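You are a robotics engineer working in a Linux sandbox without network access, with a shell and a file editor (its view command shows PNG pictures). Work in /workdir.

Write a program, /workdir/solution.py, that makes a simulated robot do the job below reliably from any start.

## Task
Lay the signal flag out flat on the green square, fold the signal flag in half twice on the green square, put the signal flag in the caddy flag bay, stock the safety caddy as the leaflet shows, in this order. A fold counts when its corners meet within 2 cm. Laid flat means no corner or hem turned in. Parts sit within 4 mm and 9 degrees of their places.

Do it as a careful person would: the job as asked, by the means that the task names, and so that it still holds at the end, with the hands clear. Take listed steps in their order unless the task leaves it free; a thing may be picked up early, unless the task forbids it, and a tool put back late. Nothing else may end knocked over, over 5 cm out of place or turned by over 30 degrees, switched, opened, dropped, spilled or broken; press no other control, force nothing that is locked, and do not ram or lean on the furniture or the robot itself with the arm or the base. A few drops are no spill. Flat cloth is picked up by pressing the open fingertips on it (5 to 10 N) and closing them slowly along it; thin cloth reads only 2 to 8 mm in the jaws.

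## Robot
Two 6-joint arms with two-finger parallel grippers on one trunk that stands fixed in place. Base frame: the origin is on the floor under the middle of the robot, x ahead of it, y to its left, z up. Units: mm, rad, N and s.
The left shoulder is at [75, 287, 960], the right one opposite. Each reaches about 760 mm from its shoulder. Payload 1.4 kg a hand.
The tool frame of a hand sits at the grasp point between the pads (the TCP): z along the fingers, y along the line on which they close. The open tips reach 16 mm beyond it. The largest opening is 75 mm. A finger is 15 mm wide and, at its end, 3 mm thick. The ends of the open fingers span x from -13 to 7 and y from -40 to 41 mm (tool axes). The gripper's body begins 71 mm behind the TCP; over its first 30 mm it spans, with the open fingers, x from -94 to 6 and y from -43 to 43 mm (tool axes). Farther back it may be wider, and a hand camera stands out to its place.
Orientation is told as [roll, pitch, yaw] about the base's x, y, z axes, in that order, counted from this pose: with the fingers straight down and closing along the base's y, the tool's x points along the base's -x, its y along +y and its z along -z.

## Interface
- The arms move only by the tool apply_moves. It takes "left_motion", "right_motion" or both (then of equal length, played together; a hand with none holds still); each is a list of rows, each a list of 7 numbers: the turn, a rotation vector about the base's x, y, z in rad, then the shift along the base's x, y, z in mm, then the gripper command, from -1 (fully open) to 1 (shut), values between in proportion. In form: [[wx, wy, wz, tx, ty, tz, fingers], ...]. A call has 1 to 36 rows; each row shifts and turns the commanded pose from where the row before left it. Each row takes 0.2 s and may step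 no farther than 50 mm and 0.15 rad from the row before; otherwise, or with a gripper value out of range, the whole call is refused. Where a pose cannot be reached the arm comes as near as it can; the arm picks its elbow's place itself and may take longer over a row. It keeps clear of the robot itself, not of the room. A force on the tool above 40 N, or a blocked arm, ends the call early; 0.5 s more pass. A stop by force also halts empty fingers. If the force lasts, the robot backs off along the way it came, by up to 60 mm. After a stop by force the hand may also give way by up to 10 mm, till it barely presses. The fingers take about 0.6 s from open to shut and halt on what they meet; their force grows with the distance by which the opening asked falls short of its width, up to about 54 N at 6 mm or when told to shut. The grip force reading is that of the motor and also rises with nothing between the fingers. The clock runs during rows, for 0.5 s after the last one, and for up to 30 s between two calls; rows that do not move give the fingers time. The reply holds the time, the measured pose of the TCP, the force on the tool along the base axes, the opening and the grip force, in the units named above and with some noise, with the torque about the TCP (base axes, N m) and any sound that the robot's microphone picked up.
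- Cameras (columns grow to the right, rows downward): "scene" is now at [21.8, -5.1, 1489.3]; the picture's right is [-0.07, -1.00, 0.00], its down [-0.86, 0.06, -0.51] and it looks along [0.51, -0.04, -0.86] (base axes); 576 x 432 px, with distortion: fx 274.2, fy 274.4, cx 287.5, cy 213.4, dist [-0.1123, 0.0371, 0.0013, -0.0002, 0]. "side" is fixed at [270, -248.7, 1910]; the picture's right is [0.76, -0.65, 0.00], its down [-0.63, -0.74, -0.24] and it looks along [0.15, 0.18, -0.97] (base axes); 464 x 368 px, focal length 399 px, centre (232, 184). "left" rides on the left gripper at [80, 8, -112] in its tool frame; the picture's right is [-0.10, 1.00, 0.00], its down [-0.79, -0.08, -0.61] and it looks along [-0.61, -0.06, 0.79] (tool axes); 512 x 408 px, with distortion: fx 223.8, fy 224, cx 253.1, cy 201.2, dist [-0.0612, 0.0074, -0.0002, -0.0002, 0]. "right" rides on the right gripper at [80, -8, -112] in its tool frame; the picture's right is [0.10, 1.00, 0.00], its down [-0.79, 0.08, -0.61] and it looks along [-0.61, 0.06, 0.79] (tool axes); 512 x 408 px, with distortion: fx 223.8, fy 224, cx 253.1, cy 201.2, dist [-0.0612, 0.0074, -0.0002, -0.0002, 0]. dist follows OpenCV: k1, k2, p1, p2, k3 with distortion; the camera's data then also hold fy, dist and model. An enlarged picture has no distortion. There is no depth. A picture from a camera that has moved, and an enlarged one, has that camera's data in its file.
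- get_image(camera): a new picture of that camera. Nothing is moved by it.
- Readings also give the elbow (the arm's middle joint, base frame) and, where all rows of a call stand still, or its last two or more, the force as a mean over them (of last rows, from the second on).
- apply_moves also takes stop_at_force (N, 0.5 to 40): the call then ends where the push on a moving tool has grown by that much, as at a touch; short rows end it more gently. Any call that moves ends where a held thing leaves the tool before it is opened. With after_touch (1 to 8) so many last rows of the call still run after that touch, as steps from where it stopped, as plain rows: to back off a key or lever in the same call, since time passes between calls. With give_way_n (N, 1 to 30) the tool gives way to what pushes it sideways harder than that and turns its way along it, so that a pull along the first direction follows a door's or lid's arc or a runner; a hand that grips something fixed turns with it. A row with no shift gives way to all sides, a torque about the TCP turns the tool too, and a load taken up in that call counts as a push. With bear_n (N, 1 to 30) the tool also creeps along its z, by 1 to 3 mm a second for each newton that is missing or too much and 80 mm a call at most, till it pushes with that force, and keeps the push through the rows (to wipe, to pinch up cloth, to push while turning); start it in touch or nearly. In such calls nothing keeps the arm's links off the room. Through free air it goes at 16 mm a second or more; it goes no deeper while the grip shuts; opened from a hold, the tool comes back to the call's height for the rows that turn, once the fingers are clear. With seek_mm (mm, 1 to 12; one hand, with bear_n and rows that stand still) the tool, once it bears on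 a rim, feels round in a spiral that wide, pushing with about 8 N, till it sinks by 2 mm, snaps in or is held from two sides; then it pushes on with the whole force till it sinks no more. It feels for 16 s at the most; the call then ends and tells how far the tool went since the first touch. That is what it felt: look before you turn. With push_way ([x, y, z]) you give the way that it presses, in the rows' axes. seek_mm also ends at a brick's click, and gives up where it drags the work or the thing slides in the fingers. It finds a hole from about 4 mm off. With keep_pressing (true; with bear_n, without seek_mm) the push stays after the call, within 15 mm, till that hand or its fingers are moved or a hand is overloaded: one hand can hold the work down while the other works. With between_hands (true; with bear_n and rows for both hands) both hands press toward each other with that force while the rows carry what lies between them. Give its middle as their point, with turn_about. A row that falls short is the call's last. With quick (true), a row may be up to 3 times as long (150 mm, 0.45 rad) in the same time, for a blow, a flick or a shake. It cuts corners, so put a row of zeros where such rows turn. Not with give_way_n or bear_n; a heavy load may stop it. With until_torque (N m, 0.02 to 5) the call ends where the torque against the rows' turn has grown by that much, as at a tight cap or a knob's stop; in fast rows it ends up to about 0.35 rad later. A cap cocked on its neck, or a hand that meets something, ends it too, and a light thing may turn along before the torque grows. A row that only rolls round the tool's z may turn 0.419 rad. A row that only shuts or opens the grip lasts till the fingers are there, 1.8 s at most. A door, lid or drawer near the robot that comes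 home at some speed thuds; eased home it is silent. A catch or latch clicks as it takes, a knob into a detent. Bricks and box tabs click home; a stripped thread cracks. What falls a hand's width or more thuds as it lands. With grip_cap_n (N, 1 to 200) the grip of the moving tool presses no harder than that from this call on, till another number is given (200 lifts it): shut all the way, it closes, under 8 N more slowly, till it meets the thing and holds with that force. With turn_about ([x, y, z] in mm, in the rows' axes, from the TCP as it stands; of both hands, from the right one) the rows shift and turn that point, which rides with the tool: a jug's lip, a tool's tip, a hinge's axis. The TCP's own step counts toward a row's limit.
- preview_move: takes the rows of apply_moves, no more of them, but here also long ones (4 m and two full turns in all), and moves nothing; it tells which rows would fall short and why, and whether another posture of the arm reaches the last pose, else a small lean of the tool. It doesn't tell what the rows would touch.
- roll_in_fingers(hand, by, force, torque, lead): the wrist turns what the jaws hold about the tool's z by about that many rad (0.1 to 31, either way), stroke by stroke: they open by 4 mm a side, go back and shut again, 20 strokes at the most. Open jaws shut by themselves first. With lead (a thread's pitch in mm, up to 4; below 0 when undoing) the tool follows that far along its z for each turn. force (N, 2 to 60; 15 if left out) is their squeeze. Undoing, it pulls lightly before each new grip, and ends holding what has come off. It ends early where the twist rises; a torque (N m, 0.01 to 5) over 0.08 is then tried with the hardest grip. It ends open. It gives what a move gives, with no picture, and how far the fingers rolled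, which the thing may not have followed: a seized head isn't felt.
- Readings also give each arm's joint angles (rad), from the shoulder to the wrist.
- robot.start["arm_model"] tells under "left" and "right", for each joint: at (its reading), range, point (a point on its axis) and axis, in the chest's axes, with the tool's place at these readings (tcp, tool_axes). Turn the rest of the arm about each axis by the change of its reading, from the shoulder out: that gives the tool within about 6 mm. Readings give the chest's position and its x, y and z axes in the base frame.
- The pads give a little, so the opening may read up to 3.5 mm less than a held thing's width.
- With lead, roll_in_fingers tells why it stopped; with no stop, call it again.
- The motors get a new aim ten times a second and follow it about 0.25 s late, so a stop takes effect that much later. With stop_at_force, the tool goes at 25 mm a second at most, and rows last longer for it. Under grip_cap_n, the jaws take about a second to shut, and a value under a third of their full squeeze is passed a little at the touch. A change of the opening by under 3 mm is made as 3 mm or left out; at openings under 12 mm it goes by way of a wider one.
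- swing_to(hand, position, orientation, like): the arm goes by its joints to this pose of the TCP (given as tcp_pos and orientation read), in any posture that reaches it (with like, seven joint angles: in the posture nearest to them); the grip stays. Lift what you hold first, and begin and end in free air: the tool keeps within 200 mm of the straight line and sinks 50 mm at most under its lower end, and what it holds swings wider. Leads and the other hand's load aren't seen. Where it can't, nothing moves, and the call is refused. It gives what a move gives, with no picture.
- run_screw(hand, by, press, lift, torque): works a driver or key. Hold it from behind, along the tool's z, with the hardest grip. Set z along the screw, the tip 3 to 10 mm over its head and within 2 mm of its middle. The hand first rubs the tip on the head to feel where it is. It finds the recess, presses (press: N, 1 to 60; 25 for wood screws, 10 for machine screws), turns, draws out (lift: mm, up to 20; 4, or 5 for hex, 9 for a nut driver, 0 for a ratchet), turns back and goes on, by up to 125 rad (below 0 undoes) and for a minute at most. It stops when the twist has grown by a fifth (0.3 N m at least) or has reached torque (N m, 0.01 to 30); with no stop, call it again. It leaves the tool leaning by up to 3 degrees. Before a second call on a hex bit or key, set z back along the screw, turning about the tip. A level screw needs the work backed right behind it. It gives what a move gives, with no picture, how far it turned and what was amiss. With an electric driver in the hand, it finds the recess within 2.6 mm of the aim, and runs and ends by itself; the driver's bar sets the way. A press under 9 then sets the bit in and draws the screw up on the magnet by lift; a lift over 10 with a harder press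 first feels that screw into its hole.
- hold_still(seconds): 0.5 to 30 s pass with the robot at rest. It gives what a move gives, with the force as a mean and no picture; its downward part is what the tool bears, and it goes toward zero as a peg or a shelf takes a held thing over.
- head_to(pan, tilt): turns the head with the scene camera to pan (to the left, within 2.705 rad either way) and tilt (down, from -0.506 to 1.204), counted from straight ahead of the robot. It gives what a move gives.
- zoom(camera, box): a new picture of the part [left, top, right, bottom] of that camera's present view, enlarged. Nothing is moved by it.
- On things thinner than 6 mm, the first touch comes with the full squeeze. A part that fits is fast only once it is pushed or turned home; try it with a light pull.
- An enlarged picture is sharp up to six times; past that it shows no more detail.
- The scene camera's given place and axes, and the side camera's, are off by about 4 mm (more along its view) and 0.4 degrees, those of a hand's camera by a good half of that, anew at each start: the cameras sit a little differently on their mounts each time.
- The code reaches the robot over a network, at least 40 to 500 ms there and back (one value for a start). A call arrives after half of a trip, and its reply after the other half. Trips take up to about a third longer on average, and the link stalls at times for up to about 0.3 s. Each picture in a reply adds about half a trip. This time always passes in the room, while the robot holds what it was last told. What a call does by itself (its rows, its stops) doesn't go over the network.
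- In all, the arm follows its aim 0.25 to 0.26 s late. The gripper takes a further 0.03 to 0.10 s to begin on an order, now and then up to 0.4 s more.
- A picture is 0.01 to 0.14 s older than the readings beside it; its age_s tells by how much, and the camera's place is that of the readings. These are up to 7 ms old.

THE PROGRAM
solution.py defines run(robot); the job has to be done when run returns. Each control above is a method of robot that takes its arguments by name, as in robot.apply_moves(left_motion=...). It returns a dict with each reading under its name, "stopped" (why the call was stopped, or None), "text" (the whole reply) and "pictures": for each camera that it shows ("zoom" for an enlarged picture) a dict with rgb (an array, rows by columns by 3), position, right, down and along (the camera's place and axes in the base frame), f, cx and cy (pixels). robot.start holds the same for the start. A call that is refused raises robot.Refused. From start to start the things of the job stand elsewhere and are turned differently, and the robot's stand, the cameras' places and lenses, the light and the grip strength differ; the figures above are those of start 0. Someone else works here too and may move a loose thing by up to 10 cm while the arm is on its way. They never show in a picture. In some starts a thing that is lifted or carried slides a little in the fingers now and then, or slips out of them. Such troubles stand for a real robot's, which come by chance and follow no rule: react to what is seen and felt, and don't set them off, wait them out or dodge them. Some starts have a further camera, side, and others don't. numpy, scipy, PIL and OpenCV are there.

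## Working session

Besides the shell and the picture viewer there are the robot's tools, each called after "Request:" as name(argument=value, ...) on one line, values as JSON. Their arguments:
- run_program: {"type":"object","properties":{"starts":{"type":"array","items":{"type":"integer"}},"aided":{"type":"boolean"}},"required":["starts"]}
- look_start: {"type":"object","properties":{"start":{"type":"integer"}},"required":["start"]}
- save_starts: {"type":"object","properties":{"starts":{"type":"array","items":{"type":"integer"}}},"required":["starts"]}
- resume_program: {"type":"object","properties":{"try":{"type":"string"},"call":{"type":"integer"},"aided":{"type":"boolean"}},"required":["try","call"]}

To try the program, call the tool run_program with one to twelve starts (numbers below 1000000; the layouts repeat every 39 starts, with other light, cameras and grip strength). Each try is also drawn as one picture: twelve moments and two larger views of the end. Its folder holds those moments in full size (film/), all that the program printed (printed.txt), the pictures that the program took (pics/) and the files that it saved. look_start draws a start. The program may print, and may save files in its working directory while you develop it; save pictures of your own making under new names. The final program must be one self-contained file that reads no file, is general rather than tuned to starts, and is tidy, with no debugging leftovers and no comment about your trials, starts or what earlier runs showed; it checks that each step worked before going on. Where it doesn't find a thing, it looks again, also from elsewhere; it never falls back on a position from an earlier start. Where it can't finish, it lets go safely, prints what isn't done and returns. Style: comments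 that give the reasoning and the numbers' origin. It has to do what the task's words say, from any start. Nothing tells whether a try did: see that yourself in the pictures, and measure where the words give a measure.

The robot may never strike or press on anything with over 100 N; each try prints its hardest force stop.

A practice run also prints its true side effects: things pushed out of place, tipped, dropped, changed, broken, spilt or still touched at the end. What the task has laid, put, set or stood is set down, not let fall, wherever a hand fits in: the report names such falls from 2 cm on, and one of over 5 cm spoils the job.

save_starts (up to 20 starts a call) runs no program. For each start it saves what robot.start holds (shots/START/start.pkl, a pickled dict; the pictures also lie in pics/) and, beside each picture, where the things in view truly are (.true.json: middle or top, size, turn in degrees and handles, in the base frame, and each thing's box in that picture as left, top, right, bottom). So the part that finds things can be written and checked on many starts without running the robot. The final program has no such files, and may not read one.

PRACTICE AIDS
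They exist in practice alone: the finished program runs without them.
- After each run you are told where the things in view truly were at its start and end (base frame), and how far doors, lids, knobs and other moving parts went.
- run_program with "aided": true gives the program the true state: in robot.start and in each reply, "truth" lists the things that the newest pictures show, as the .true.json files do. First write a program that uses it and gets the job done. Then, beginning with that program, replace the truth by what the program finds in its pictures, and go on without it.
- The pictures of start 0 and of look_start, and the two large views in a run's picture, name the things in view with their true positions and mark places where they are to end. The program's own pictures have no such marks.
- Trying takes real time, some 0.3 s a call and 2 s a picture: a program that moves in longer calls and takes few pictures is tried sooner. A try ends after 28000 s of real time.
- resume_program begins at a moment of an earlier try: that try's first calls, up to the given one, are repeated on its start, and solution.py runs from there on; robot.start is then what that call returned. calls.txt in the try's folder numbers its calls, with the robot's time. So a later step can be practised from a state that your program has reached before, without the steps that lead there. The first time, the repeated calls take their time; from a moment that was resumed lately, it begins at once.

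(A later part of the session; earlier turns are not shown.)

```bash
cd /workdir && cat src/10_geometry.py src/20_arm.py
```

```text
# ---------------------------------------------------------------------------
# Geometry and cameras
# ---------------------------------------------------------------------------
def turn(vector):
    """Rotation matrix of a rotation vector."""
    return cv2.Rodrigues(np.asarray(vector, float))[0]


def turn_of(matrix):
    """Rotation vector of a rotation matrix."""
    return Rotation.from_matrix(matrix).as_rotvec()


def unit(v):
    v = np.asarray(v, float)
    return v / (np.linalg.norm(v, axis=-1, keepdims=True) + 1e-12)


def length(v):
    return float(np.linalg.norm(v))


def wrap(angle, period=2 * math.pi):
    return (angle + period / 2) % period - period / 2


def heading(v):
    return math.atan2(v[1], v[0])


def toward(angle):
    return np.array([math.cos(angle), math.sin(angle)])


def at_height(xy, height):
    """The 3D point(s) at this height over the bench."""
    xy = np.asarray(xy, float)[..., :2]
    return np.concatenate([xy, np.full(xy.shape[:-1] + (1,), TABLE + height)], -1)


def placed(pose, xy):
    """Where points of a thing lie whose pose on the bench is (x, y, yaw)."""
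    c, s = math.cos(pose[2]), math.sin(pose[2])
    return np.asarray(xy, float) @ np.array([[c, s], [-s, c]]) + pose[:2]


def local(pose, xy):
    """The inverse of placed()."""
    c, s = math.cos(pose[2]), math.sin(pose[2])
    return (np.asarray(xy, float)[..., :2] - pose[:2]) @ np.array([[c, -s], [s, c]])


def box_corners(size, margin=0.0):
    """Corners of a rectangle, anticlockwise from the far left one."""
    return np.array([[1, 1], [-1, 1], [-1, -1], [1, -1]]) * (np.array(size) / 2 + margin)


WOOD, ORANGE, GREEN, DARK, RED, YELLOW, PALE, BLUE, OTHER = ANY = range(1, 10)     # 0: not in view


def colour_classes(rgb):
    """Class of each pixel. Hue (degrees) keeps the things apart in any light:
    red 1-8, orange 17-23, wood 30-41, yellow 44-56, green 84-146, blue about 218."""
    smooth = cv2.GaussianBlur(rgb, (0, 0), 0.9).astype(np.float32) / 255
    hue, sat, val = cv2.split(cv2.cvtColor(smooth, cv2.COLOR_RGB2HSV))
    hue = np.where(hue > 330, hue - 360, hue)
    classes = np.full(hue.shape, OTHER, np.uint8)
    classes[(sat < 0.32) & (val < 0.42)] = DARK
    classes[val < 0.13] = DARK
    classes[(sat < 0.3) & (val >= 0.42)] = PALE
    lit = val > 0.18
    classes[lit & (hue > 26) & (hue < 46) & (sat >= 0.32) & (sat < 0.7)] = WOOD
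    classes[lit & (hue > 12) & (hue <= 26) & (sat > 0.55)] = ORANGE
    classes[lit & (hue <= 12) & (sat > 0.5)] = RED
    classes[lit & (hue > 36) & (hue < 64) & (sat > np.interp(hue, [40, 46], [0.7, 0.52]))] = YELLOW
    classes[(val > 0.22) & (hue > 68) & (hue < 175) & (sat > 0.12) & (classes != PALE)] = GREEN
    classes[(hue > 68) & (hue < 175) & (sat > 0.12) & (val >= 0.42) & (val < 0.78)] = GREEN
    classes[lit & (hue > 200) & (hue < 245) & (sat > 0.35)] = BLUE
    vivid = (val > 0.08) & (sat > 0.5)       # the tubes' shaded sides
    classes[vivid & (hue > 90) & (hue < 160)] = GREEN
    classes[vivid & (hue > 200) & (hue < 245)] = BLUE
    return classes


def sample(image, uv, smooth=True):
    """Values of an image at pixel positions of any shape; 0 outside it."""
    flat = np.clip(uv, -1e4, 1e4).reshape(-1, 2).astype(np.float32)
    count = len(flat)
    flat = np.vstack([flat, np.zeros((-count % 256 + 256, 2), np.float32)])  # remap wants a 2D block
    out = cv2.remap(image, flat.reshape(-1, 256, 2), None,
                    cv2.INTER_LINEAR if smooth else cv2.INTER_NEAREST)
    return out.reshape(len(flat), -1)[:count].reshape(uv.shape[:-1] + image.shape[2:])


class View:
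    """A picture with its camera: place p and axes R (columns right, down, along)."""

    def __init__(self, picture):
        self.rgb = np.ascontiguousarray(picture["rgb"])
        self.p = np.array(picture["position"], float)
        axes = np.array([picture["right"], picture["down"], picture["along"]], float).T
        self.R = Rotation.from_matrix(axes).as_matrix()
        self.f = np.array([picture["f"], picture.get("fy", picture["f"])], float)
        self.centre = np.array([picture["cx"], picture["cy"]], float)
        self.dist = np.array(picture.get("dist", np.zeros(5)), float)
        self.size = np.array(self.rgb.shape[1::-1])
        self.classes = colour_classes(self.rgb)
        self.smooth = cv2.GaussianBlur(self.rgb.astype(np.float32), (0, 0), 0.7)

    def at(self, p, R):
        """The same picture, taken to be from another pose."""
        view = copy.copy(self)
        view.p, view.R = p, R
        return view

    def nudged(self, step):
        """The same picture, its camera turned by step[:3] and shifted by step[3:6]."""
        return self.at(self.p + step[3:6], turn(step[:3]) @ self.R)

    def project(self, points):
        q = (np.asarray(points, float) - self.p) @ self.R
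        # Points far off the axis are kept out there: the lens model folds them back.
        depth = np.maximum(q[..., 2], 0.5 * np.hypot(q[..., 0], q[..., 1]) + 1e-6)
        x, y = q[..., 0] / depth, q[..., 1] / depth
        k1, k2, p1, p2, k3 = self.dist
        r = x * x + y * y
        bent = np.stack([x * k + 2 * p1 * x * y + p2 * (r + 2 * x * x),
                         y * k + p1 * (r + 2 * y * y) + 2 * p2 * x * y], -1)
        return bent * self.f + self.centre

    def slid_to(self, point, z):
        """The point moved along its line of sight to a level. A thing's size in the picture
        tells its distance to 2 % at best; what it stands on tells it better."""
        return self.p + (point - self.p) * (z - self.p[2]) / (point[2] - self.p[2])

    def inside(self, uv, border=0):
        return np.all((uv >= border) & (uv <= self.size - 1 - border), -1)

    def hide(self, polygon):
        """Take a polygon (pixels) out of all measurements."""
        cv2.fillPoly(self.classes, [np.round(np.clip(polygon, -1e4, 1e4)).astype(np.int32)], 0)

    def hide_hull(self, points, margin):
        """Hide what lies behind a body that spans these points, and some mm round it."""
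        offsets = margin * np.array([self.R[:, :2] @ toward(k * math.pi / 3) for k in range(6)])
        self.hide(cv2.convexHull(self.project(points[:, None] + offsets).reshape(-1, 2).astype(np.float32))[:, 0])


class Plan:
    """A picture redrawn as a map of the level plane at some height; rows run along x."""

    def __init__(self, view, low, high, height, step):
        self.low, self.step = np.array(low, float), step
        self.xy = np.stack(np.meshgrid(np.arange(low[0], high[0], step),
                                       np.arange(low[1], high[1], step), indexing="ij"), -1)
        uv = view.project(at_height(self.xy, height))
        self.rgb = sample(view.smooth, uv)
        self.classes = sample(view.classes, uv, smooth=False)

    def mask(self, *classes):
        return np.isin(self.classes, classes)

    def best_match(self, layers, yaws, reach):
        """The pose (x, y, yaw) and score at which a pattern fits best.
        Each layer is a mask with a function that weighs the pattern's own points."""
        ticks = np.arange(-round(reach / self.step), round(reach / self.step) + 1) * self.step
        grid = np.stack(np.meshgrid(ticks, ticks, indexing="ij"), -1)
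        best = (None, -np.inf)
        for yaw in yaws:
            own = local(np.array([0, 0, yaw]), grid)
            score = sum(cv2.filter2D(mask.astype(np.float32), -1, weigh(own).astype(np.float32),
                                     borderType=cv2.BORDER_CONSTANT) for mask, weigh in layers)
            cell = np.unravel_index(score.argmax(), score.shape)
            if score[cell] * self.step ** 2 > best[1]:
                best = (np.array([*self.xy[cell], yaw]), score[cell] * self.step ** 2)
        return best


def within(own, size, margin=0.0, middle=(0.0, 0.0)):
    """Which points lie in a rectangle."""
    return np.all(np.abs(own - middle) <= np.array(size) / 2 + margin, -1)


# ---------------------------------------------------------------------------
# Fitting outlines to pictures
# ---------------------------------------------------------------------------
class Outline:
    """Points on edges. Each has the edge's direction, the way out of the thing, and
    the colour classes to be met inside and outside (as bit sets)."""

    def __init__(self, points, along, out, inner, outer):
        self.points = np.asarray(points, float)
        self.along, self.out = (np.broadcast_to(v, self.points.shape) for v in (along, out))
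        self.inner, self.outer = (
            np.full(len(points), sum(1 << c for c in classes)) for classes in (inner, outer))

    def __add__(self, other):
        both = copy.copy(self)
        for name, value in vars(self).items():
            setattr(both, name, np.concatenate([value, getattr(other, name)]))
        return both

    def __radd__(self, zero):
        return self


def straight_edge(a, b, inner, outer, count=56):
    """A level edge from a to b with the thing on its left."""
    share = (np.arange(1, count) / count)[:, None]
    along = unit(b - a)
    return Outline(a + share * (b - a), along, np.cross(along, UP), inner, outer)


def square_outline(pose):
    corners = at_height(placed(pose, box_corners(SQUARE)), 0)
    return sum(straight_edge(corners[i - 1], corners[i], [GREEN], [WOOD]) for i in range(4))


def caddy_outline(pose, eye):
    """The rims of the holes, and the caddy's outline as it shows from the eye."""
    angles = np.arange(32) * math.pi / 16
    out = np.c_[np.cos(angles), np.sin(angles), 0 * angles]
    edges = [Outline(at_height(placed(pose, hole[:2]), FOAM) + hole[2] * out, np.cross(UP, out),
                     out, [DARK, ORANGE], [DARK]) for hole in HOLES.values()]
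    corners = placed(pose, box_corners(CADDY))
    for i in range(4):
        a, b = corners[i - 1], corners[i]
        # A wall that faces the eye ends at its foot, any other at its rim.
        faces_eye = np.dot([b[1] - a[1], a[0] - b[0]], eye[:2] - a) > 0
        height = 0 if faces_eye else RIM
        edges.append(straight_edge(at_height(a, height), at_height(b, height), [ORANGE], [WOOD, GREEN]))
    return sum(edges)


def find_edges(view, outline, reach):
    """Look up to reach pixels across each outline point for the edge that it stands for.
    Gives which were found, where (pixels), and the edges' outward normals."""
    uv = view.project(outline.points)
    along = unit(view.project(outline.points + 0.5 * outline.along) - uv)
    normal = np.c_[along[:, 1], -along[:, 0]]
    outward = view.project(outline.points + 0.5 * outline.out) - uv
    normal *= np.where((normal * outward).sum(1) < 0, -1, 1)[:, None]
    offsets = np.arange(-reach - 4, reach + 4.01, 0.5)
    probes = uv[:, None] + normal[:, None] * offsets[:, None]
    profile = sum(sample(view.smooth, probes + k * along[:, None]) for k in (-1.5, 0, 1.5)) / 3
    slope = 2 * np.linalg.norm(ndimage.gaussian_filter1d(profile, 1.5, axis=1, order=1), axis=2)
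    bits = 1 << sample(view.classes, probes, smooth=False).astype(int)
    # The colours are read 3 px (6 probes) to either side, clear of the blur.
    right_colours = ((np.roll(bits, 6, 1) & outline.inner[:, None] > 0)
                     & (np.roll(bits, -6, 1) & outline.outer[:, None] > 0))
    peak = (slope > np.roll(slope, 1, 1)) & (slope >= np.roll(slope, -1, 1)) & (slope > 3.5)
    # Grain makes slopes of up to about 3 levels a pixel; from 12 on an edge is beyond doubt.
    merit = np.where(peak & right_colours & (np.abs(offsets) <= reach),
                     np.minimum(slope, 12) * np.exp(-(offsets / reach) ** 2), 0)
    best = np.clip(merit.argmax(1), 1, len(offsets) - 2)
    a, b, c = (slope[np.arange(len(uv)), best + k] for k in (-1, 0, 1))
    offset = offsets[best] + np.clip(0.25 * (a - c) / np.minimum(a - 2 * b + c, -1e-6), -0.5, 0.5)
    spot = uv + normal * offset[:, None]
    return (merit.max(1) > 0) & view.inside(spot, 4), spot, normal


class Fit:
    """Fits numbers x so that outlines meet the edges in their pictures.
    scene(x) gives a list of (view, outline); spread tells how far from start x may be.
    The search begins at start, or at first if that is given."""

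    PIXEL_NOISE = 0.6   # three times the scatter, as neighbouring points err alike

    def __init__(self, scene, start, spread, reaches=(12, 8, 5, 3, 2), first=None):
        start, spread = np.array(start, float), np.array(spread, float)
        self.x = start if first is None else first
        for reach in reaches:
            edges = [find_edges(view, outline, reach) for view, outline in scene(self.x)]

            def misses(x):
                return np.concatenate([
                    ((view.project(outline.points[found]) - spot[found]) * normal[found]).sum(1)
                    for (view, outline), (found, spot, normal) in zip(scene(x), edges)])

            for _ in range(3):   # Gauss-Newton; Cauchy weights shut out false edges
                self.miss = misses(self.x)
                slopes = np.array([(misses(self.x + step) - self.miss) * 1e3
                                   for step in np.diag(spread) * 1e-3]).reshape(len(start), -1).T
                weight = 1 / (1 + (self.miss / (0.25 * reach)) ** 2) / self.PIXEL_NOISE ** 2
                firmness = slopes.T @ (slopes * weight[:, None])
                pull = slopes.T @ (weight * self.miss) + (self.x - start) / spread
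                self.x = self.x - spread * np.linalg.solve(firmness + np.eye(len(start)), pull)
        self.information = firmness / np.outer(spread, spread)
        self.doubt = spread * np.sqrt(np.diag(np.linalg.inv(firmness + np.eye(len(start)))))
        self.found = np.concatenate([found for found, _, _ in edges])
        self.agreeing = int((np.abs(self.miss) < 1.0).sum())


# ---------------------------------------------------------------------------
# The arms
# ---------------------------------------------------------------------------
# Links and joint ranges as robot.start["arm_model"] gives them. The angles used here are
# azimuth, shoulder, elbow, wrist pitch, wrist roll and spin, all 0 with the upper arm
# upright, the forearm level and the fingers straight down.
ARM_BASE = {"left": np.array([60.0, 300.0, 960.0]), "right": np.array([60.0, -300.0, 960.0])}
LINKS = np.array([[20.0, 0, 0], [0, 0, 264.0], [245.0, 0, 60.0], [0, 0, -74.0], [-44.0, 0, -166.3]])
JOINT_LOW = np.array([-2.5, -1.536, -1.33, -3.107, -1.536, -2.059])   # -1.33: elbow straight
JOINT_HIGH = np.array([2.5, 2.059, 1.483, -0.035, 1.536, 2.059])
FINGERS_DOWN = np.diag([-1.0, 1.0, -1.0])
FULL_GAP = 75.0
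TIP_IN_TOOL = np.array([-3.0, 0.0, 16.0])     # midway between the fingertips


def tool_axes(yaw, tilt=0.0, spin=0.0):
    """Fingers down, leaned forward by tilt along the heading yaw, and spun about their axis."""
    return turn([0, 0, yaw]) @ turn([0, -tilt, 0]) @ turn([0, 0, spin]) @ FINGERS_DOWN


def tcp_for(tip, R):
    """The TCP's place that puts the fingertips at a point."""
< truncated lines 317-322 >
... turns = [[0, 0, q[0]], [0, q[1], 0], [0, q[2], 0], [0, q[3], 0]]
    p, R, points = ARM_BASE[side], np.eye(3), []
    for step, link in zip([*map(turn, turns), turn([q[4], 0, 0]) @ turn([0, 0, q[5]])], LINKS):
        R = R @ step
        p = p + R @ link
        points.append(p)
    return np.array(points), R @ FINGERS_DOWN


def joint_angles(side, p, R):
    """Elbow-up angles for a TCP pose; the elbow is left straight where it is out of reach."""
    wrist = p - R @ FINGERS_DOWN @ LINKS[4] - ARM_BASE[side]
    azimuth = heading(wrist)
    m = turn([0, 0, -azimuth]) @ R @ FINGERS_DOWN
    pitch, roll = math.atan2(m[0, 2], m[2, 2]), -math.asin(np.clip(m[1, 2], -1, 1))
    spin = math.atan2(m[1, 0], m[1, 1])
    out = math.hypot(*wrist[:2]) - LINKS[0, 0] - LINKS[3, 2] * math.sin(pitch)
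    rise = wrist[2] - LINKS[3, 2] * math.cos(pitch)
    upper, fore, span = LINKS[1, 2], length(LINKS[2]), math.hypot(out, rise)
    at_shoulder = math.acos(np.clip((upper ** 2 + span ** 2 - fore ** 2) / (2 * upper * span), -1, 1))
    at_elbow = math.acos(np.clip((upper ** 2 + fore ** 2 - span ** 2) / (2 * upper * fore), -1, 1))
    shoulder = math.atan2(out, rise) - at_shoulder
    elbow = math.pi / 2 + math.atan2(LINKS[2, 2], LINKS[2, 0]) - at_elbow
    return np.array([azimuth, shoulder, elbow, pitch - shoulder - elbow, roll, spin])


class Calibration:
    """How the true pose of a hand differs from its reading, learnt from its camera.

    The 21 numbers: zero errors of the six joints, sag of the three that bear weight, and a
    turn and shift each at the tool and at the arm's base."""

    SPREAD = np.r_[[0.015] * 3, [0.06] * 3, [0.002, 0.003, 0.012],
                   [0.015] * 3, [5.0] * 3, [0.006] * 3, [18.0] * 3]
    # Play in the joints: how well a pose repeats (rad, mm).
    PLAY = np.r_[[0.003] * 3, [0.8] * 3]

    def __init__(self, side):
        self.side, self.x, self.sightings = side, np.zeros(21), []
        self.covariance = np.eye(21)        # in units of SPREAD

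    def posture(self, p, R):
        """What the model needs of a reading: joint angles, levers of the weight, pose."""
        q = joint_angles(self.side, p, R)
        points, axes = chain(self.side, q)
        out = (points - points[0])[:, :2] @ toward(q[0]) / 100
        hand = 0.7 * out[3] + 0.3 * out[4]      # about where the hand's weight acts
        levers = np.array([1.1 * out[1] + 0.6 * out[2] + 1.5 * hand,
                           0.6 * (out[2] - out[1]) + 1.5 * (hand - out[1]), 1.5 * (hand - out[2])])
        return q, levers, p - points[4], turn(turn_of(R @ axes.T))

    def predict(self, x, posture):
        q, levers, rest_p, rest_R = posture
        points, R = chain(self.side, q + x[:6] + np.r_[0, x[6:9] * levers, 0, 0])
        p, R = points[4] + rest_p + R @ x[12:15], rest_R @ R @ turn(x[9:12])
        base, lean = ARM_BASE[self.side], turn(x[15:18])
        return base + lean @ (p - base) + x[18:], lean @ R

    def true(self, p, R):
        return self.predict(self.x, self.posture(p, R))

    def reading(self, p, R, rounds=4):
        """The reading at which the hand truly has this pose."""
        read_p, read_R = p, turn(turn_of(R))
        for _ in range(rounds):
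            got_p, got_R = self.true(read_p, read_R)
            read_p, read_R = read_p + p - got_p, turn(turn_of(R @ got_R.T)) @ read_R
        return read_p, read_R

    def learn(self, read, true, information):
        """Add a sighting: the reading, the true pose, and how firmly the picture fixed that
        pose (information matrix of a turn about the TCP and a shift)."""
        softened = information - information @ np.linalg.solve(
            information + np.diag(self.PLAY ** -2), information)
        values, vectors = np.linalg.eigh(softened)
        weights = (vectors * np.sqrt(np.maximum(values, 0))).T
        self.sightings = self.sightings[-59:] + [(self.posture(*read), true, weights)]

        def misses(scaled):
            rows = [scaled]
            for posture, (true_p, true_R), weights in self.sightings:
                p, R = self.predict(scaled * self.SPREAD, posture)
                rows.append(weights @ np.r_[cv2.Rodrigues(R @ true_R.T)[0].ravel(), p - true_p])
            return np.concatenate(rows)

        best = least_squares(misses, self.x / self.SPREAD, loss="soft_l1", f_scale=2.5, max_nfev=6)
        self.x, self.covariance = self.SPREAD * best.x, np.linalg.inv(best.jac.T @ best.jac)

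    def doubt(self, p, R):
        """Covariance of the true pose at a reading, as a turn about the TCP and a shift."""
        posture = self.posture(p, R)
        (p, R), *moved = (self.predict(self.x + step, posture)
                          for step in np.vstack([np.zeros(21), np.diag(self.SPREAD)]) * 0.01)
        slopes = 100 * np.array([np.r_[turn_of(axes @ R.T), spot - p] for spot, axes in moved])
        return slopes.T @ self.covariance @ slopes + np.diag(self.PLAY ** 2)


class Arm:
    """One arm. Poses passed in and out are true poses; readings stay inside."""

    def __init__(self, robot, side):
        self.robot, self.side = robot, side
        self.calibration = Calibration(side)
        self.note(robot.start)
        self.aim = self.read            # the commanded pose, which rows go on from
        self.opening = self.gap
        self.lens = View(robot.start["pictures"][side])
        self.mount = self.read[1].T @ (self.lens.p - self.read[0]), self.read[1].T @ self.lens.R

    def note(self, reply):
        def value(name):
            return np.array(reply[f"{self.side}_{name}"], float)

        axes = Rotation.from_euler("xyz", value("orientation")).as_matrix() @ FINGERS_DOWN
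        self.read = value("tcp_pos"), axes
        self.gap, self.force = float(value("finger_gap")), value("wrist_force")
        self.torque = value("ft_torque")
        if f"{self.side}_mean force" in reply:
            self.force = value("mean force")

    @property
    def pose(self):
        return self.calibration.true(*self.read)

    @property
    def aimed(self):
        return self.calibration.true(*self.aim)

    def azimuth(self, p):
        return heading(p[:2] - ARM_BASE[self.side][:2])

    def slack(self, p, R):
        """How far (rad) the joints stay from their limits at a pose; not over 0 if out of reach."""
        q = joint_angles(self.side, *self.calibration.reading(p, R, rounds=1))
        room = np.minimum(q - JOINT_LOW, JOINT_HIGH - q)
        # A straightening elbow loses reach and stiffness long before its limit.
        return float(min(room.min(), 0.45 * (q[2] - JOINT_LOW[2] - 0.2)))

    def leaned(self, p, R, pivot=TIP_IN_TOOL, slack=0.1):
        """The pose itself if it is well in reach. Else the tool leans forward about a point
        of its own, just far enough: that brings the wrist nearer and unbends it."""
        azimuth = self.azimuth(p)
        axis = np.array([math.sin(azimuth), -math.cos(azimuth), 0])
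        best = (-np.inf, p, R)
        for angle in np.radians(np.arange(0, 80, 1.5)):
            axes = turn(axis * angle) @ R
            spot = p + (R - axes) @ pivot
            room = self.slack(spot, axes)
            if room > best[0]:
                best = (room, spot, axes)
            if room > slack:
                break
        return best[1:]

    def level_axes(self, spots, closing, later=()):
        """The most upright, least spun axes that reach all these spots on the bench with both
        fingertips level, closing along a heading, and then some later (fingertip place, turn)."""
        stations = [(at_height(xy, 5), np.eye(3)) for xy in spots] + list(later)
        yaws = sorted((closing - math.pi / 2, closing + math.pi / 2),
                      key=lambda yaw: abs(wrap(yaw - self.azimuth(spots[0]))))
        choices = [tool_axes(yaw, tilt) for tilt in np.radians(np.arange(0, 46, 3)) for yaw in yaws]
        return max(choices, key=lambda R: min(0.13, *(
            self.slack(tcp_for(tip, turned @ R), turned @ R) for tip, turned in stations)))

    def row(self, pose, opening):
        """The row that takes the commanded pose to this reading."""
        (p, R), fingers = pose, np.clip(1 - 2 * opening / FULL_GAP, -1, 1)
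        row = [*turn_of(R @ self.aim[1].T), *(p - self.aim[0]), fingers]
        self.aim, self.opening = pose, opening
        return [float(value) for value in row]

    def play(self, poses, openings=None, **options):
        return play({self: (poses, openings or [self.opening] * len(poses))}, **options)

    def follow(self, way, opening=None, **options):
        return follow({self: way}, openings=None if opening is None else {self: opening}, **options)

    def sweep(self, start, goal, parts=6):
        """Poses from start to goal on an arc round the arm's base. The wrist joints go
        straight from one angle to the other, so none runs into its limit on the way."""
        ends = []
        for p, R in (start, goal):
            q = joint_angles(self.side, p, R)
            offset = p - ARM_BASE[self.side]
            ends.append(np.r_[heading(offset), length(offset[:2]), p[2], q[0], q[1:4].sum(), q[4:]])
        way = []
        for share in np.arange(1, parts + 1) / parts:
            bearing, out, z, azimuth, pitch, roll, spin = ends[0] + share * (ends[1] - ends[0])
            R = turn([0, 0, azimuth]) @ turn([0, pitch, 0]) @ turn([roll, 0, 0]) @ turn([0, 0, spin])
            way.append((np.r_[ARM_BASE[self.side][:2] + out * toward(bearing), z], R @ FINGERS_DOWN))
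        return way

    def go(self, p, R, **options):
        return self.follow([(np.asarray(p, float), R)], **options)

    def travel(self, p, R, opening=None, clear=None):
        """Rise until the fingertips are so far over the bench, swing across, and go to a pose.
        Unless told, the right hand keeps over the tallest part (128 mm) on its side."""
        start, axes = self.aimed
        clear = clear or (150 if self.side == "right" else 90)
        z = TABLE + clear + TIP_IN_TOOL[2]
        start, above = (np.r_[spot[:2], max(spot[2], z)] for spot in (start, p))
        parts = math.ceil(length(above - start) / 90 + 0.01)
        return self.follow([(start, axes), *self.sweep((start, axes), (above, R), parts), (p, R)],
                           step=48, opening=opening)

    def shift(self, by, step=10.0, rest=0, **options):
        return ease({self: by}, max(1, math.ceil(length(by) / step)), rest=rest, **options)

    def fingers(self, opening, rows=4, rest=2, **options):
        openings = list(np.linspace(self.opening, opening, rows + 1)[1:]) + [opening] * rest
        return self.play([self.aim] * len(openings), openings, **options)

    def rest(self, seconds=0.5):
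        self.note(self.robot.hold_still(seconds=seconds))

    @property
    def tip(self):
        p, R = self.pose
        return p + R @ TIP_IN_TOOL

    def resume_from_reading(self):
        """In free air, after a call that moved the command by itself."""
        self.aim = self.read[0], self.aim[1]

    def settle(self, p, R, tolerance=1.5, tries=3):
        """Friction leaves the hand up to 4 mm from its command: steer that out."""
        goal_p, goal_R = self.calibration.reading(np.asarray(p, float), R)
        for _ in range(tries):
            off, twist = goal_p - self.read[0], turn_of(goal_R @ self.read[1].T)
            if length(off) < tolerance and length(twist) < 0.02:
                break
            off, twist = off * min(1, 15 / (length(off) + 1e-9)), np.clip(twist, -0.05, 0.05)
            self.play([(self.aim[0] + 0.8 * off, turn(0.6 * twist) @ self.aim[1])] * 3)

    def camera_pose(self, p, R):
        return p + R @ self.mount[0], R @ self.mount[1]

    def hand_pose(self, view):
        R = view.R @ self.mount[1].T
        return view.p - R @ self.mount[0], R


def between(a, b, share):
    """The pose at a share of the straight way from pose a to pose b."""
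    return a[0] + (b[0] - a[0]) * share, turn(turn_of(b[1] @ a[1].T) * share) @ a[1]


def divide(a, b, step):
    """Rows that take some arms from poses a to poses b, at most step mm a row. A row may
    turn 0.15 rad; slow moves turn more slowly too."""
    count = max(max(length(b[arm][0] - a[arm][0]) / step,
                    length(turn_of(b[arm][1] @ a[arm][1].T)) / min(0.14, step / 120)) for arm in a)
    count = max(1, math.ceil(count))
    return [{arm: between(a[arm], b[arm], k / count) for arm in a} for k in range(1, count + 1)]


def play(plans, longest=49.0, **options):
    """Run arms together through their readings and openings, {arm: (poses, openings)}.
    Gives why they stopped early, or None."""
    rows, last = [], {arm: arm.aim for arm in plans}
    for k in range(len(next(iter(plans.values()))[0])):
        goal = {arm: poses[k] for arm, (poses, _) in plans.items()}
        rows += [{arm: (row[arm], plans[arm][1][k]) for arm in plans} for row in divide(last, goal, longest)]
        last = goal
    for first in range(0, len(rows), 36):
        part = rows[first:first + 36]
        motions = {f"{arm.side}_motion": [arm.row(*row[arm]) for row in part] for arm in plans}
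        reply = next(iter(plans)).robot.apply_moves(**motions, **options)
        why = reply["stopped"] or ("out of reach" if "out of reach" in reply["text"] else None)
        for arm in plans:
            arm.note(reply)
            if why:
                # The command now lies about as far along the rows as the tool got.
                _, R = min((row[arm][0] for row in part), key=lambda pose: length(pose[0] - arm.read[0]))
                arm.aim = arm.read[0], R if length(turn_of(R @ arm.read[1].T)) < 0.04 else arm.read[1]
        if why:
            LOG("STOPPED", why)
            return why
    return None


def ease(shifts, rows, opening=None, rest=1, **options):
    """Shift the commands of some arms evenly over some rows, and their openings with them."""
    shares = np.r_[np.arange(1, rows + 1) / rows, np.ones(rest)]
    return play({arm: ([(arm.aim[0] + k * np.asarray(by, float), arm.aim[1]) for k in shares],
                       [arm.opening + (0 if opening is None else k * (opening - arm.opening)) for k in shares])
                 for arm, by in shifts.items()}, **options)


def follow(ways, step=40.0, openings=None, rest=0, **options):
    """Take arms together through equally many true poses, at most step mm a row, leaning a
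    tool where it would be out of reach; then stand still for some rows."""
    at, rows = {arm: arm.aimed for arm in ways}, []
    for poses in zip(*ways.values()):
        goal = dict(zip(ways, poses))
        rows += [{arm: arm.calibration.reading(*arm.leaned(*row[arm], slack=0.07)) for arm in ways}
                 for row in divide(at, goal, step)]
        at = goal
    rows += rows[-1:] * rest
    return play({arm: ([row[arm] for row in rows], [(openings or {}).get(arm, arm.opening)] * len(rows))
                 for arm in ways}, longest=min(49.0, 1.5 * step), **options)
```

```bash
cd /workdir && cat src/30_bench.py src/60_parts.py
```

```text
# ---------------------------------------------------------------------------
# The bench as the cameras show it
# ---------------------------------------------------------------------------
# What the gripper hides from its own camera at any opening, as (right, down) over depth.
GRIPPER_IN_VIEW = np.array([[-0.36, -0.2], [0.36, -0.2], [0.95, 0.35], [0.95, 1.2], [-0.95, 1.2], [-0.95, 0.35]])


class Bench:
    """Knows where the green square and the caddy are, and takes calibrated pictures."""

    def __init__(self, robot):
        self.robot = robot
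        self.left, self.right = Arm(robot, "left"), Arm(robot, "right")
        self.head_error = np.zeros(6)
        self.square = self.caddy = self.head = self.gaze = None

    def park(self, arm):
        """Lift a hand and take it to the side, out of the head camera's view of the bench."""
        spot = np.array([110.0, 620.0 if arm is self.left else -620.0, TABLE + 240])
        if length(arm.aimed[0] - spot) > 10:
            arm.travel(spot, tool_axes(arm.azimuth(spot), 0.25), clear=110 if arm is self.left else 190)

    def mounted(self, view):
        """A head picture, its pose corrected for how the camera sits on its mount."""
        return view.nudged(np.r_[view.R @ self.head_error[:3], view.R @ self.head_error[3:]])

    def face(self, pan, tilt=1.0):
        if self.gaze != (pan, tilt):
            self.gaze = pan, tilt
            self.robot.head_to(pan=pan, tilt=tilt)
            self.left.rest()        # a picture may be 0.14 s older than the pose told with it

    def overview(self):
        self.head = self.mounted(View(self.robot.get_image(camera="scene")["pictures"]["scene"]))
        return self.head

    def enlarge(self, camera, wide, points):
        """An enlarged picture of the part of a camera's wide view that holds the points."""
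        uv = wide.project(np.reshape(points, (-1, 3)))
        half = np.minimum(np.maximum(np.ptp(uv, axis=0) / 2 + 4, 24), wide.size / 2)
        middle = np.clip((uv.min(0) + uv.max(0)) / 2, half, wide.size - half)
        box = [int(v) for v in (*(middle - half), *(middle + half))]
        return View(self.robot.zoom(camera=camera, box=box)["pictures"]["zoom"])

    def close_up(self, points):
        """An enlarged picture of these points from the head, its pose corrected."""
        return self.mounted(self.enlarge("scene", self.head, points))

    @staticmethod
    def spot_square(view):
        plan = Plan(view, (100, -800), (900, 800), 0, 5.0)
        green, wood = plan.mask(GREEN), plan.mask(WOOD)
        pose, score = plan.best_match(
            [(green, lambda own: 2.0 * within(own, SQUARE) - within(own, SQUARE, 40)),
             (wood, lambda own: -1.0 * within(own, SQUARE))], np.radians(np.arange(-88, 92, 2)), 330)
        # The flag hides up to three quarters of it.
        return pose if score > 0.12 * np.prod(SQUARE) else None

    @staticmethod
    def spot_caddy(view):
        plan = Plan(view, (100, -800), (900, 800), FOAM, 5.0)

        def rim(own):
            return within(own, CADDY, 2) & ~within(own, FOAM_SIZE, 0, FOAM_MIDDLE)

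        pose, score = plan.best_match(
            [(plan.mask(ORANGE), lambda own: 1.0 * rim(own)),
             (plan.mask(DARK), lambda own: 1.0 * within(own, FOAM_SIZE, 0, FOAM_MIDDLE)),
             (plan.mask(WOOD, GREEN), lambda own: -1.0 * within(own, CADDY))],
            np.radians(np.arange(-180, 180, 3)), 210)
        return pose if score > 0.3 * np.prod(CADDY) else None

    def survey(self):
        """Find square and caddy. Their known sizes on the level bench also show how the head
        camera sits on its mount (off by about 4 mm and 0.4 degrees)."""
        for pan, tilt in ((-0.12, 1.0), (0.25, 0.95), (-0.45, 0.95), (0.0, 0.75)):
            self.face(pan, tilt)
            wide = self.overview()
            square, caddy = self.spot_square(wide), self.spot_caddy(wide)
            if square is None or caddy is None:
                continue
            of_square = self.close_up(at_height(placed(square, box_corners(SQUARE, 25)), 0))
            of_caddy = self.close_up(at_height(placed(caddy, box_corners(CADDY, 30)), 20))

            def scene(x):
                return [(of_square.nudged(x), square_outline(x[6:9])),
                        (of_caddy.nudged(x), caddy_outline(x[9:], wide.p))]

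            fit = Fit(scene, np.r_[np.zeros(6), square, caddy],
                      np.r_[[0.007] * 3, [4.0] * 3, [30, 30, 0.1] * 2], reaches=(20, 14, 9, 5, 3, 2))
            if fit.agreeing > 300:
                self.head_error = np.r_[fit.x[:3] @ wide.R, fit.x[3:6] @ wide.R]
                self.square, self.caddy = fit.x[6:9], fit.x[9:]
                return
        raise Failed("the green square and the caddy were not found")

    def find_caddy(self):
        """Look anew where the caddy stands: it slides easily, and someone may move it."""
        for pan, tilt in ((-0.45, 1.0), (-0.12, 0.9), (-0.75, 0.9)):
            self.face(pan, tilt)
            wide = self.overview()
            caddy = self.spot_caddy(wide)
            if caddy is None:
                continue
            view = self.close_up(at_height(placed(caddy, box_corners(CADDY, 30)), 20))
            fit = Fit(lambda x: [(view, caddy_outline(x, wide.p))], caddy, [30, 30, 0.1], reaches=(20, 14, 9, 5, 3, 2))
            LOG("caddy", fit.agreeing, (fit.x - self.caddy) * (1, 1, 57.3))
            if fit.agreeing > 70:
                self.caddy = fit.x
                return
        raise Failed("the caddy was not found")

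    def hand_view(self, arm, points=None):
        """A picture from a hand, enlarged if points are given, posed by the calibration.
        Also gives the hand's reading at that moment."""
        if points is None:
            view = View(self.robot.get_image(camera=arm.side)["pictures"][arm.side])
        else:
            wide = arm.lens.at(*arm.camera_pose(*arm.pose))
            view = self.enlarge(arm.side, wide, points)
        read = arm.hand_pose(view)
        return view.at(*arm.camera_pose(*arm.calibration.true(*read))), read

    def rough_turn(self, view):
        """Before any calibration a hand is off by up to 7 degrees. Try turns of its camera
        until the colours on and round square and caddy fall into place."""
        grid = np.stack(np.meshgrid(np.arange(-240, 241, 12.0), np.arange(-240, 241, 12.0)), -1).reshape(-1, 2)
        patches = [(self.caddy, within(grid, BAY, -4, BAY_MIDDLE), FOAM, ORANGE),
                   (self.caddy, within(grid, (110, 215), 0, (95, 0)), FOAM, DARK),
                   (self.caddy, within(grid, (20, 234), 0, (180, 0)), RIM, WOOD),
                   (self.square, within(grid, SQUARE, -4) & ~within(grid, SQUARE, -30), 0, GREEN),
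                   (self.square, within(grid, SQUARE, 30) & ~within(grid, SQUARE, 4), 0, WOOD)]
        points = np.vstack([at_height(placed(pose, grid[part]), height) for pose, part, height, _ in patches])
        wanted = np.concatenate([np.full(part.sum(), colour) for _, part, _, colour in patches])

        def score(twist):
            seen = sample(view.classes, view.nudged(np.r_[twist, 0, 0, 0]).project(points), smooth=False)
            return (seen == wanted).sum() - 3 * ((seen != wanted) & np.isin(seen, (WOOD, ORANGE, GREEN))).sum()

        best = np.zeros(3)
        for spacing in np.radians([2.0, 0.7]):
            ticks = spacing * np.arange(-4, 5)
            best = max(best + np.stack(np.meshgrid(ticks, ticks, ticks), -1).reshape(-1, 3), key=score)
        return best

    def sight(self, arm):
        """Measure a hand's true pose against square and caddy and teach its calibration."""
        view, read = self.hand_view(arm)
        view.hide(GRIPPER_IN_VIEW * view.f + view.centre)
        of_caddy = caddy_outline(self.caddy, view.p)
        outline, tcp = square_outline(self.square) + of_caddy, arm.hand_pose(view)[0]
        # The fit runs in units of twice the calibration's own doubt.
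        scale = 2 * np.linalg.cholesky(arm.calibration.doubt(*read))

        def posed(x):
            twist, shift = np.split(scale @ x, 2)
            return view.at(tcp + turn(twist) @ (view.p - tcp) + shift, turn(twist) @ view.R)

        unsure = length(scale[:3]) > 0.04
        starts = [np.zeros(6)]
        if unsure:
            twist = self.rough_turn(view)
            starts.append(np.linalg.solve(scale, np.r_[twist, np.cross(twist, tcp - view.p)]))
        fit = max((Fit(lambda x: [(posed(x), outline)], np.zeros(6), np.ones(6), first=first,
                       reaches=(14, 10, 7, 5, 3, 2) if unsure else (8, 5, 3, 2)) for first in starts),
                  key=lambda fit: fit.agreeing)
        # A false match leaves most of the caddy's edges that are in view unmet.
        in_view = (sample(view.classes, posed(fit.x).project(of_caddy.points), smooth=False) > 0).sum()
        good = fit.agreeing > max(40, 0.75 * fit.found.sum(), 0.5 * in_view) and length(fit.x) < 3
        LOG("sight", arm.side, tcp, "%d/%d/%d:%.1f%s" % (fit.agreeing, fit.found.sum(), in_view, length(fit.x), "u" * unsure), np.degrees((scale @ fit.x)[:3]), (scale @ fit.x)[3:])
        if good:
            back = np.linalg.inv(scale)
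            arm.calibration.learn(read, arm.hand_pose(posed(fit.x)), back.T @ fit.information @ back)
        return good

    def least_tilt(self, arm, p, spin=0.0, slack=0.12):
        """The most upright tool axes with which an arm reaches a point."""
        for tilt in np.radians(np.arange(0, 61, 5)):
            R = tool_axes(arm.azimuth(p), tilt, spin)
            if arm.slack(p, R) > slack:
                break
        return R

    def calibrate(self, arm, stations):
        """Sight the bench from stations (xy, height, spin) until the arm knows its errors."""
        for xy, height, spin in stations:
            p = at_height(xy, height)
            arm.travel(p, self.least_tilt(arm, p, spin), opening=FULL_GAP, clear=110)
            arm.rest()
            self.sight(arm)
        if len(arm.calibration.sightings) < 3:
            raise Failed(f"the {arm.side} hand's camera could not make out the bench")


# ---------------------------------------------------------------------------
# Seeing the parts
# ---------------------------------------------------------------------------
def frame_of(axis):
    """Axes whose z is the given direction."""
    pivot = np.cross(UP, axis)
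    return turn(unit(pivot + (1e-9, 0, 0)) * math.atan2(length(pivot), axis[2]))


class Shape:
    """A round part. Its profile is a list of (height, radius) from the foot up; colours
    tells which classes its side shows up to which height; grips between which heights it is
    held; cap how far under the top the groove of a cap runs. A part's pose is (foot, axis)."""

    def __init__(self, profile, colours, grips, cap=None):
        self.heights, self.radii = np.array(profile, float).T
        self.height, self.width = self.heights[-1], 2 * self.radii.max()
        self.colours, self.grips, self.cap = colours, grips, cap

    def radius(self, height):
        return np.interp(height, self.heights, self.radii)

    def middle(self, foot, axis):
        return foot + axis * self.height / 2

    def lying(self, spot, yaw):
        """The pose in which it lies over a spot of something level, its top toward a heading.
        It rests on the two rims that stand out most on either side of its weight."""
        weight = 0.4 * self.height
        pairs = [[i, j] for i in np.flatnonzero(self.heights <= weight) for j in np.flatnonzero(self.heights > weight)]
        pair = max(pairs, key=lambda pair: np.interp(weight, self.heights[pair], self.radii[pair]))
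        slope, base = np.polyfit(self.heights[pair], self.radii[pair], 1)
        axis = unit([*toward(yaw), slope])
        return spot + UP * (base + slope * self.height / 2) - axis * self.height / 2, axis

    def leaning(self, floor, room, yaw):
        """The pose in which it leans toward a heading in a hole that is too wide for it:
        its foot touches floor and wall, its side the rim across."""
        tilts, radius = np.linspace(0, 1.0, 60), self.radii[1]
        spans = 2 * radius / np.cos(tilts) + (FOAM - FLOOR - 2 * radius * np.sin(tilts)) * np.tan(tilts)
        tilt = np.interp(2 * room, spans, tilts)
        foot = floor + np.r_[toward(yaw) * (radius * math.cos(tilt) - room), radius * math.sin(tilt)]
        return foot, np.r_[toward(yaw) * math.sin(tilt), math.cos(tilt)]

    def outline(self, foot, axis, eye, spacing=4.0):
        """The edges that show from the eye: the two flanks and the rims."""
        axes = frame_of(axis)
        eye = (eye - foot) @ axes
        out, bearing = length(eye[:2]), heading(eye)
        slopes = np.diff(self.radii) / np.diff(self.heights)
        # A side with the slope s faces the eye where cos(angle from the eye) exceeds this.
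        limits = (self.radii[:-1] + slopes * (eye[2] - self.heights[:-1])) / max(out, 1e-6)
        points, along = [], []
        for low, high, slope, limit in zip(self.heights, self.heights[1:], slopes, limits):
            for sign in (-1, 1) if abs(limit) < 1 else ():
                radial = toward(bearing + sign * math.acos(limit))
                for height in np.arange(low + 2, high - 1, spacing):
                    points.append([*(radial * self.radius(height)), height])
                    along.append([*(radial * slope), 1.0])
        faces = np.r_[-2 if eye[2] < 0 else 2, limits, -2 if eye[2] > self.height else 2]
        for k, (height, radius) in enumerate(zip(self.heights, self.radii)):
            for angle in np.arange(-math.pi, math.pi, spacing / radius):
                if math.cos(angle) > min(faces[k:k + 2]):
                    points.append([*(toward(bearing + angle) * radius), height])
                    along.append([*toward(bearing + angle + math.pi / 2), 0.0])
        points, along = np.array(points), unit(along)
        rays = points[:, None] + unit(eye - points)[:, None] * np.arange(2.0, 130, 2)[:, None]
        hidden = ((np.hypot(rays[..., 0], rays[..., 1]) < self.radius(rays[..., 2]) - 0.5)
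                  & (rays[..., 2] > 0.5) & (rays[..., 2] < self.height - 0.5)).any(1)
        points, along = points[~hidden], along[~hidden]
        return Outline(foot + points @ axes.T, along @ axes.T, np.cross(along, eye - points) @ axes.T, ANY, ANY)

    def patches(self, foot, axis, eye):
        """Points on the side that faces the eye, and the colours they have (bit sets)."""
        facing = unit(np.cross(np.cross(axis, eye - foot), axis))
        points, bits, low = [], [], 0
        for high, classes in self.colours:
            for height in np.arange(low + 4, high - 3, 7.0):
                for angle in (-0.7, 0, 0.7):
                    points.append(foot + axis * height + turn(axis * angle) @ facing * self.radius(height))
                    bits.append(sum(1 << c for c in classes))
            low = high
        return np.array(points), np.array(bits)


SILVER = [PALE, DARK, WOOD, OTHER]
SHAPES = {      # in the order of the leaflet's steps
    "flashlight": Shape([(0, 16.2), (1, 17.2), (85, 17.2), (93, 21), (112, 21), (114, 19)],
                        [(82, [YELLOW]), (114, [DARK])], (78, 96)),
    "signal horn": Shape([(0, 22.2), (1, 23.2), (74, 23.2), (85, 11.5), (95, 11.5), (99, 6.5), (112, 8.5), (128, 19.5)],
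                         [(74, SILVER), (128, [RED, ORANGE])], (60, 68)),
    "shear pin tube": Shape([(0, 10.2), (1, 11.2), (70, 11.2)], [(70, [GREEN])], (42, 58), cap=15),
    "spare plug tube": Shape([(0, 12.2), (1, 13.2), (100, 13.2)], [(100, [BLUE])], (50, 88), cap=15),
    "large bung": Shape([(0, 19.3), (1, 20.3), (14, 20.3), (85, 12.3)], [(85, [WOOD])], (48, 72)),
    "medium bung": Shape([(0, 14.3), (1, 15.3), (14, 15.3), (72, 9.3)], [(72, [WOOD])], (44, 62)),
    "small bung": Shape([(0, 9.3), (1, 10.3), (14, 10.3), (60, 6.3)], [(60, [WOOD])], (42, 52)),
    "patch tub": Shape([(0, 17.7), (1, 18.7), (76, 18.7)], [(76, [RED, ORANGE])], (44, 64), cap=15),
}


class Search:
    """Rates how well a picture bears out a part at many places at once."""

    def __init__(self, view, caddy, near, step):
        """Places are tried so many mm apart, round about a point."""
        self.view, self.caddy, self.step = view, caddy, step
        # The bench's grain is soft, so its slope is alike at both scales and cancels.
        image = view.rgb.astype(np.float32)
        slopes = [[ndimage.gaussian_filter(image, (scale, scale, 0), order=order) for order in ((0, 1, 0), (1, 0, 0))]
                  for scale in (1.0, 3.0)]
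        width = 1 + 2 * round(0.5 * step * view.f[0] / length(near - view.p))
        layers = []
        for x, y in map(toward, np.arange(12) * math.pi / 12):
            across, along, soft = (np.linalg.norm(a * dx + b * dy, axis=2) for (dx, dy), a, b in
                                   ((slopes[0], x, y), (slopes[0], -y, x), (slopes[1], x, y)))
            sharp = np.maximum(across - np.maximum(along, 0.8 * soft) - 0.4, 0)
            layers.append(cv2.GaussianBlur(cv2.dilate(sharp / (sharp + 1.5), np.ones((width, width))), (0, 0), 0.7))
        self.edges = np.array(layers)

    def edge_score(self, points, along, shifts):
        """How strong an edge runs along those of these points that are in view, for each shift."""
        view = self.view
        run = view.project(points + along) - view.project(points)
        layer = np.round(np.arctan2(run[:, 0], -run[:, 1]) * 12 / math.pi).astype(int) % 12
        uv = view.project(points + shifts[:, None])
        u, v = np.moveaxis(np.clip(np.round(uv), 0, view.size - 1).astype(int), -1, 0)
        seen = view.inside(uv, 1) & (view.classes[v, u] > 0)
        return (self.edges[layer, v, u] * seen).sum(1) / np.maximum(seen.sum(1), 0.6 * len(points) + 1e-6)

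    def rate(self, shape, foot, axis, shifts):
        """Scores from 0 to 1 for the part at a pose shifted by each of these (30 mm at most)."""
        view, outline = self.view, shape.outline(foot, axis, self.view.p, spacing=5.0)
        points, bits = shape.patches(foot, axis, view.p)
        shown, painted = self.in_sight(outline.points), self.in_sight(points)
        seen = sample(view.classes, view.project(points[painted] + shifts[:, None]), smooth=False).astype(int)
        colours = ((1 << seen) & bits[painted] > 0).sum(1) / np.maximum((seen > 0).sum(1), 0.4 * painted.sum() + 1e-6)
        return self.edge_score(outline.points[shown], outline.along[shown], shifts) * (0.2 + 0.8 * colours)

    def in_sight(self, points):
        """Which points are not down in the foam."""
        return (points[:, 2] > TABLE + FOAM) | ~within(local(self.caddy, points), FOAM_SIZE, 0, FOAM_MIDDLE)

    def best(self, shape, poses, reach=30):
        """For each pose the best score within reach of it, and where; the best first."""
        ticks = self.step * np.arange(-(reach // self.step), reach // self.step + 1)
        shifts, found = np.array([(x, y, 0) for x in ticks for y in ticks]), []
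        for foot, axis in poses:
            scores = self.rate(shape, foot, axis, shifts)
            found.append((scores.max(), foot + shifts[scores.argmax()], axis))
        return sorted(found, key=lambda entry: -entry[0])

    def groove(self, shape, foot, axis):
        """How plainly the groove of a cap shows where this pose has it."""
        facing = unit(np.cross(np.cross(axis, self.view.p - foot), axis))
        radial = np.array([turn(axis * angle) @ facing for angle in np.linspace(-1, 1, 21)])
        ring = foot + axis * (shape.height - shape.cap) + radial * shape.width / 2
        return self.edge_score(ring, np.cross(axis, radial), np.outer(np.arange(-4, 4.1, 0.5), axis)).max()


def swivelled(shape, pose, angles):
    """A pose turned about the upright through the part's middle by each of these angles."""
    middle = shape.middle(*pose)
    return [(middle + turn(UP * angle) @ (pose[0] - middle), turn(UP * angle) @ pose[1]) for angle in angles]
```

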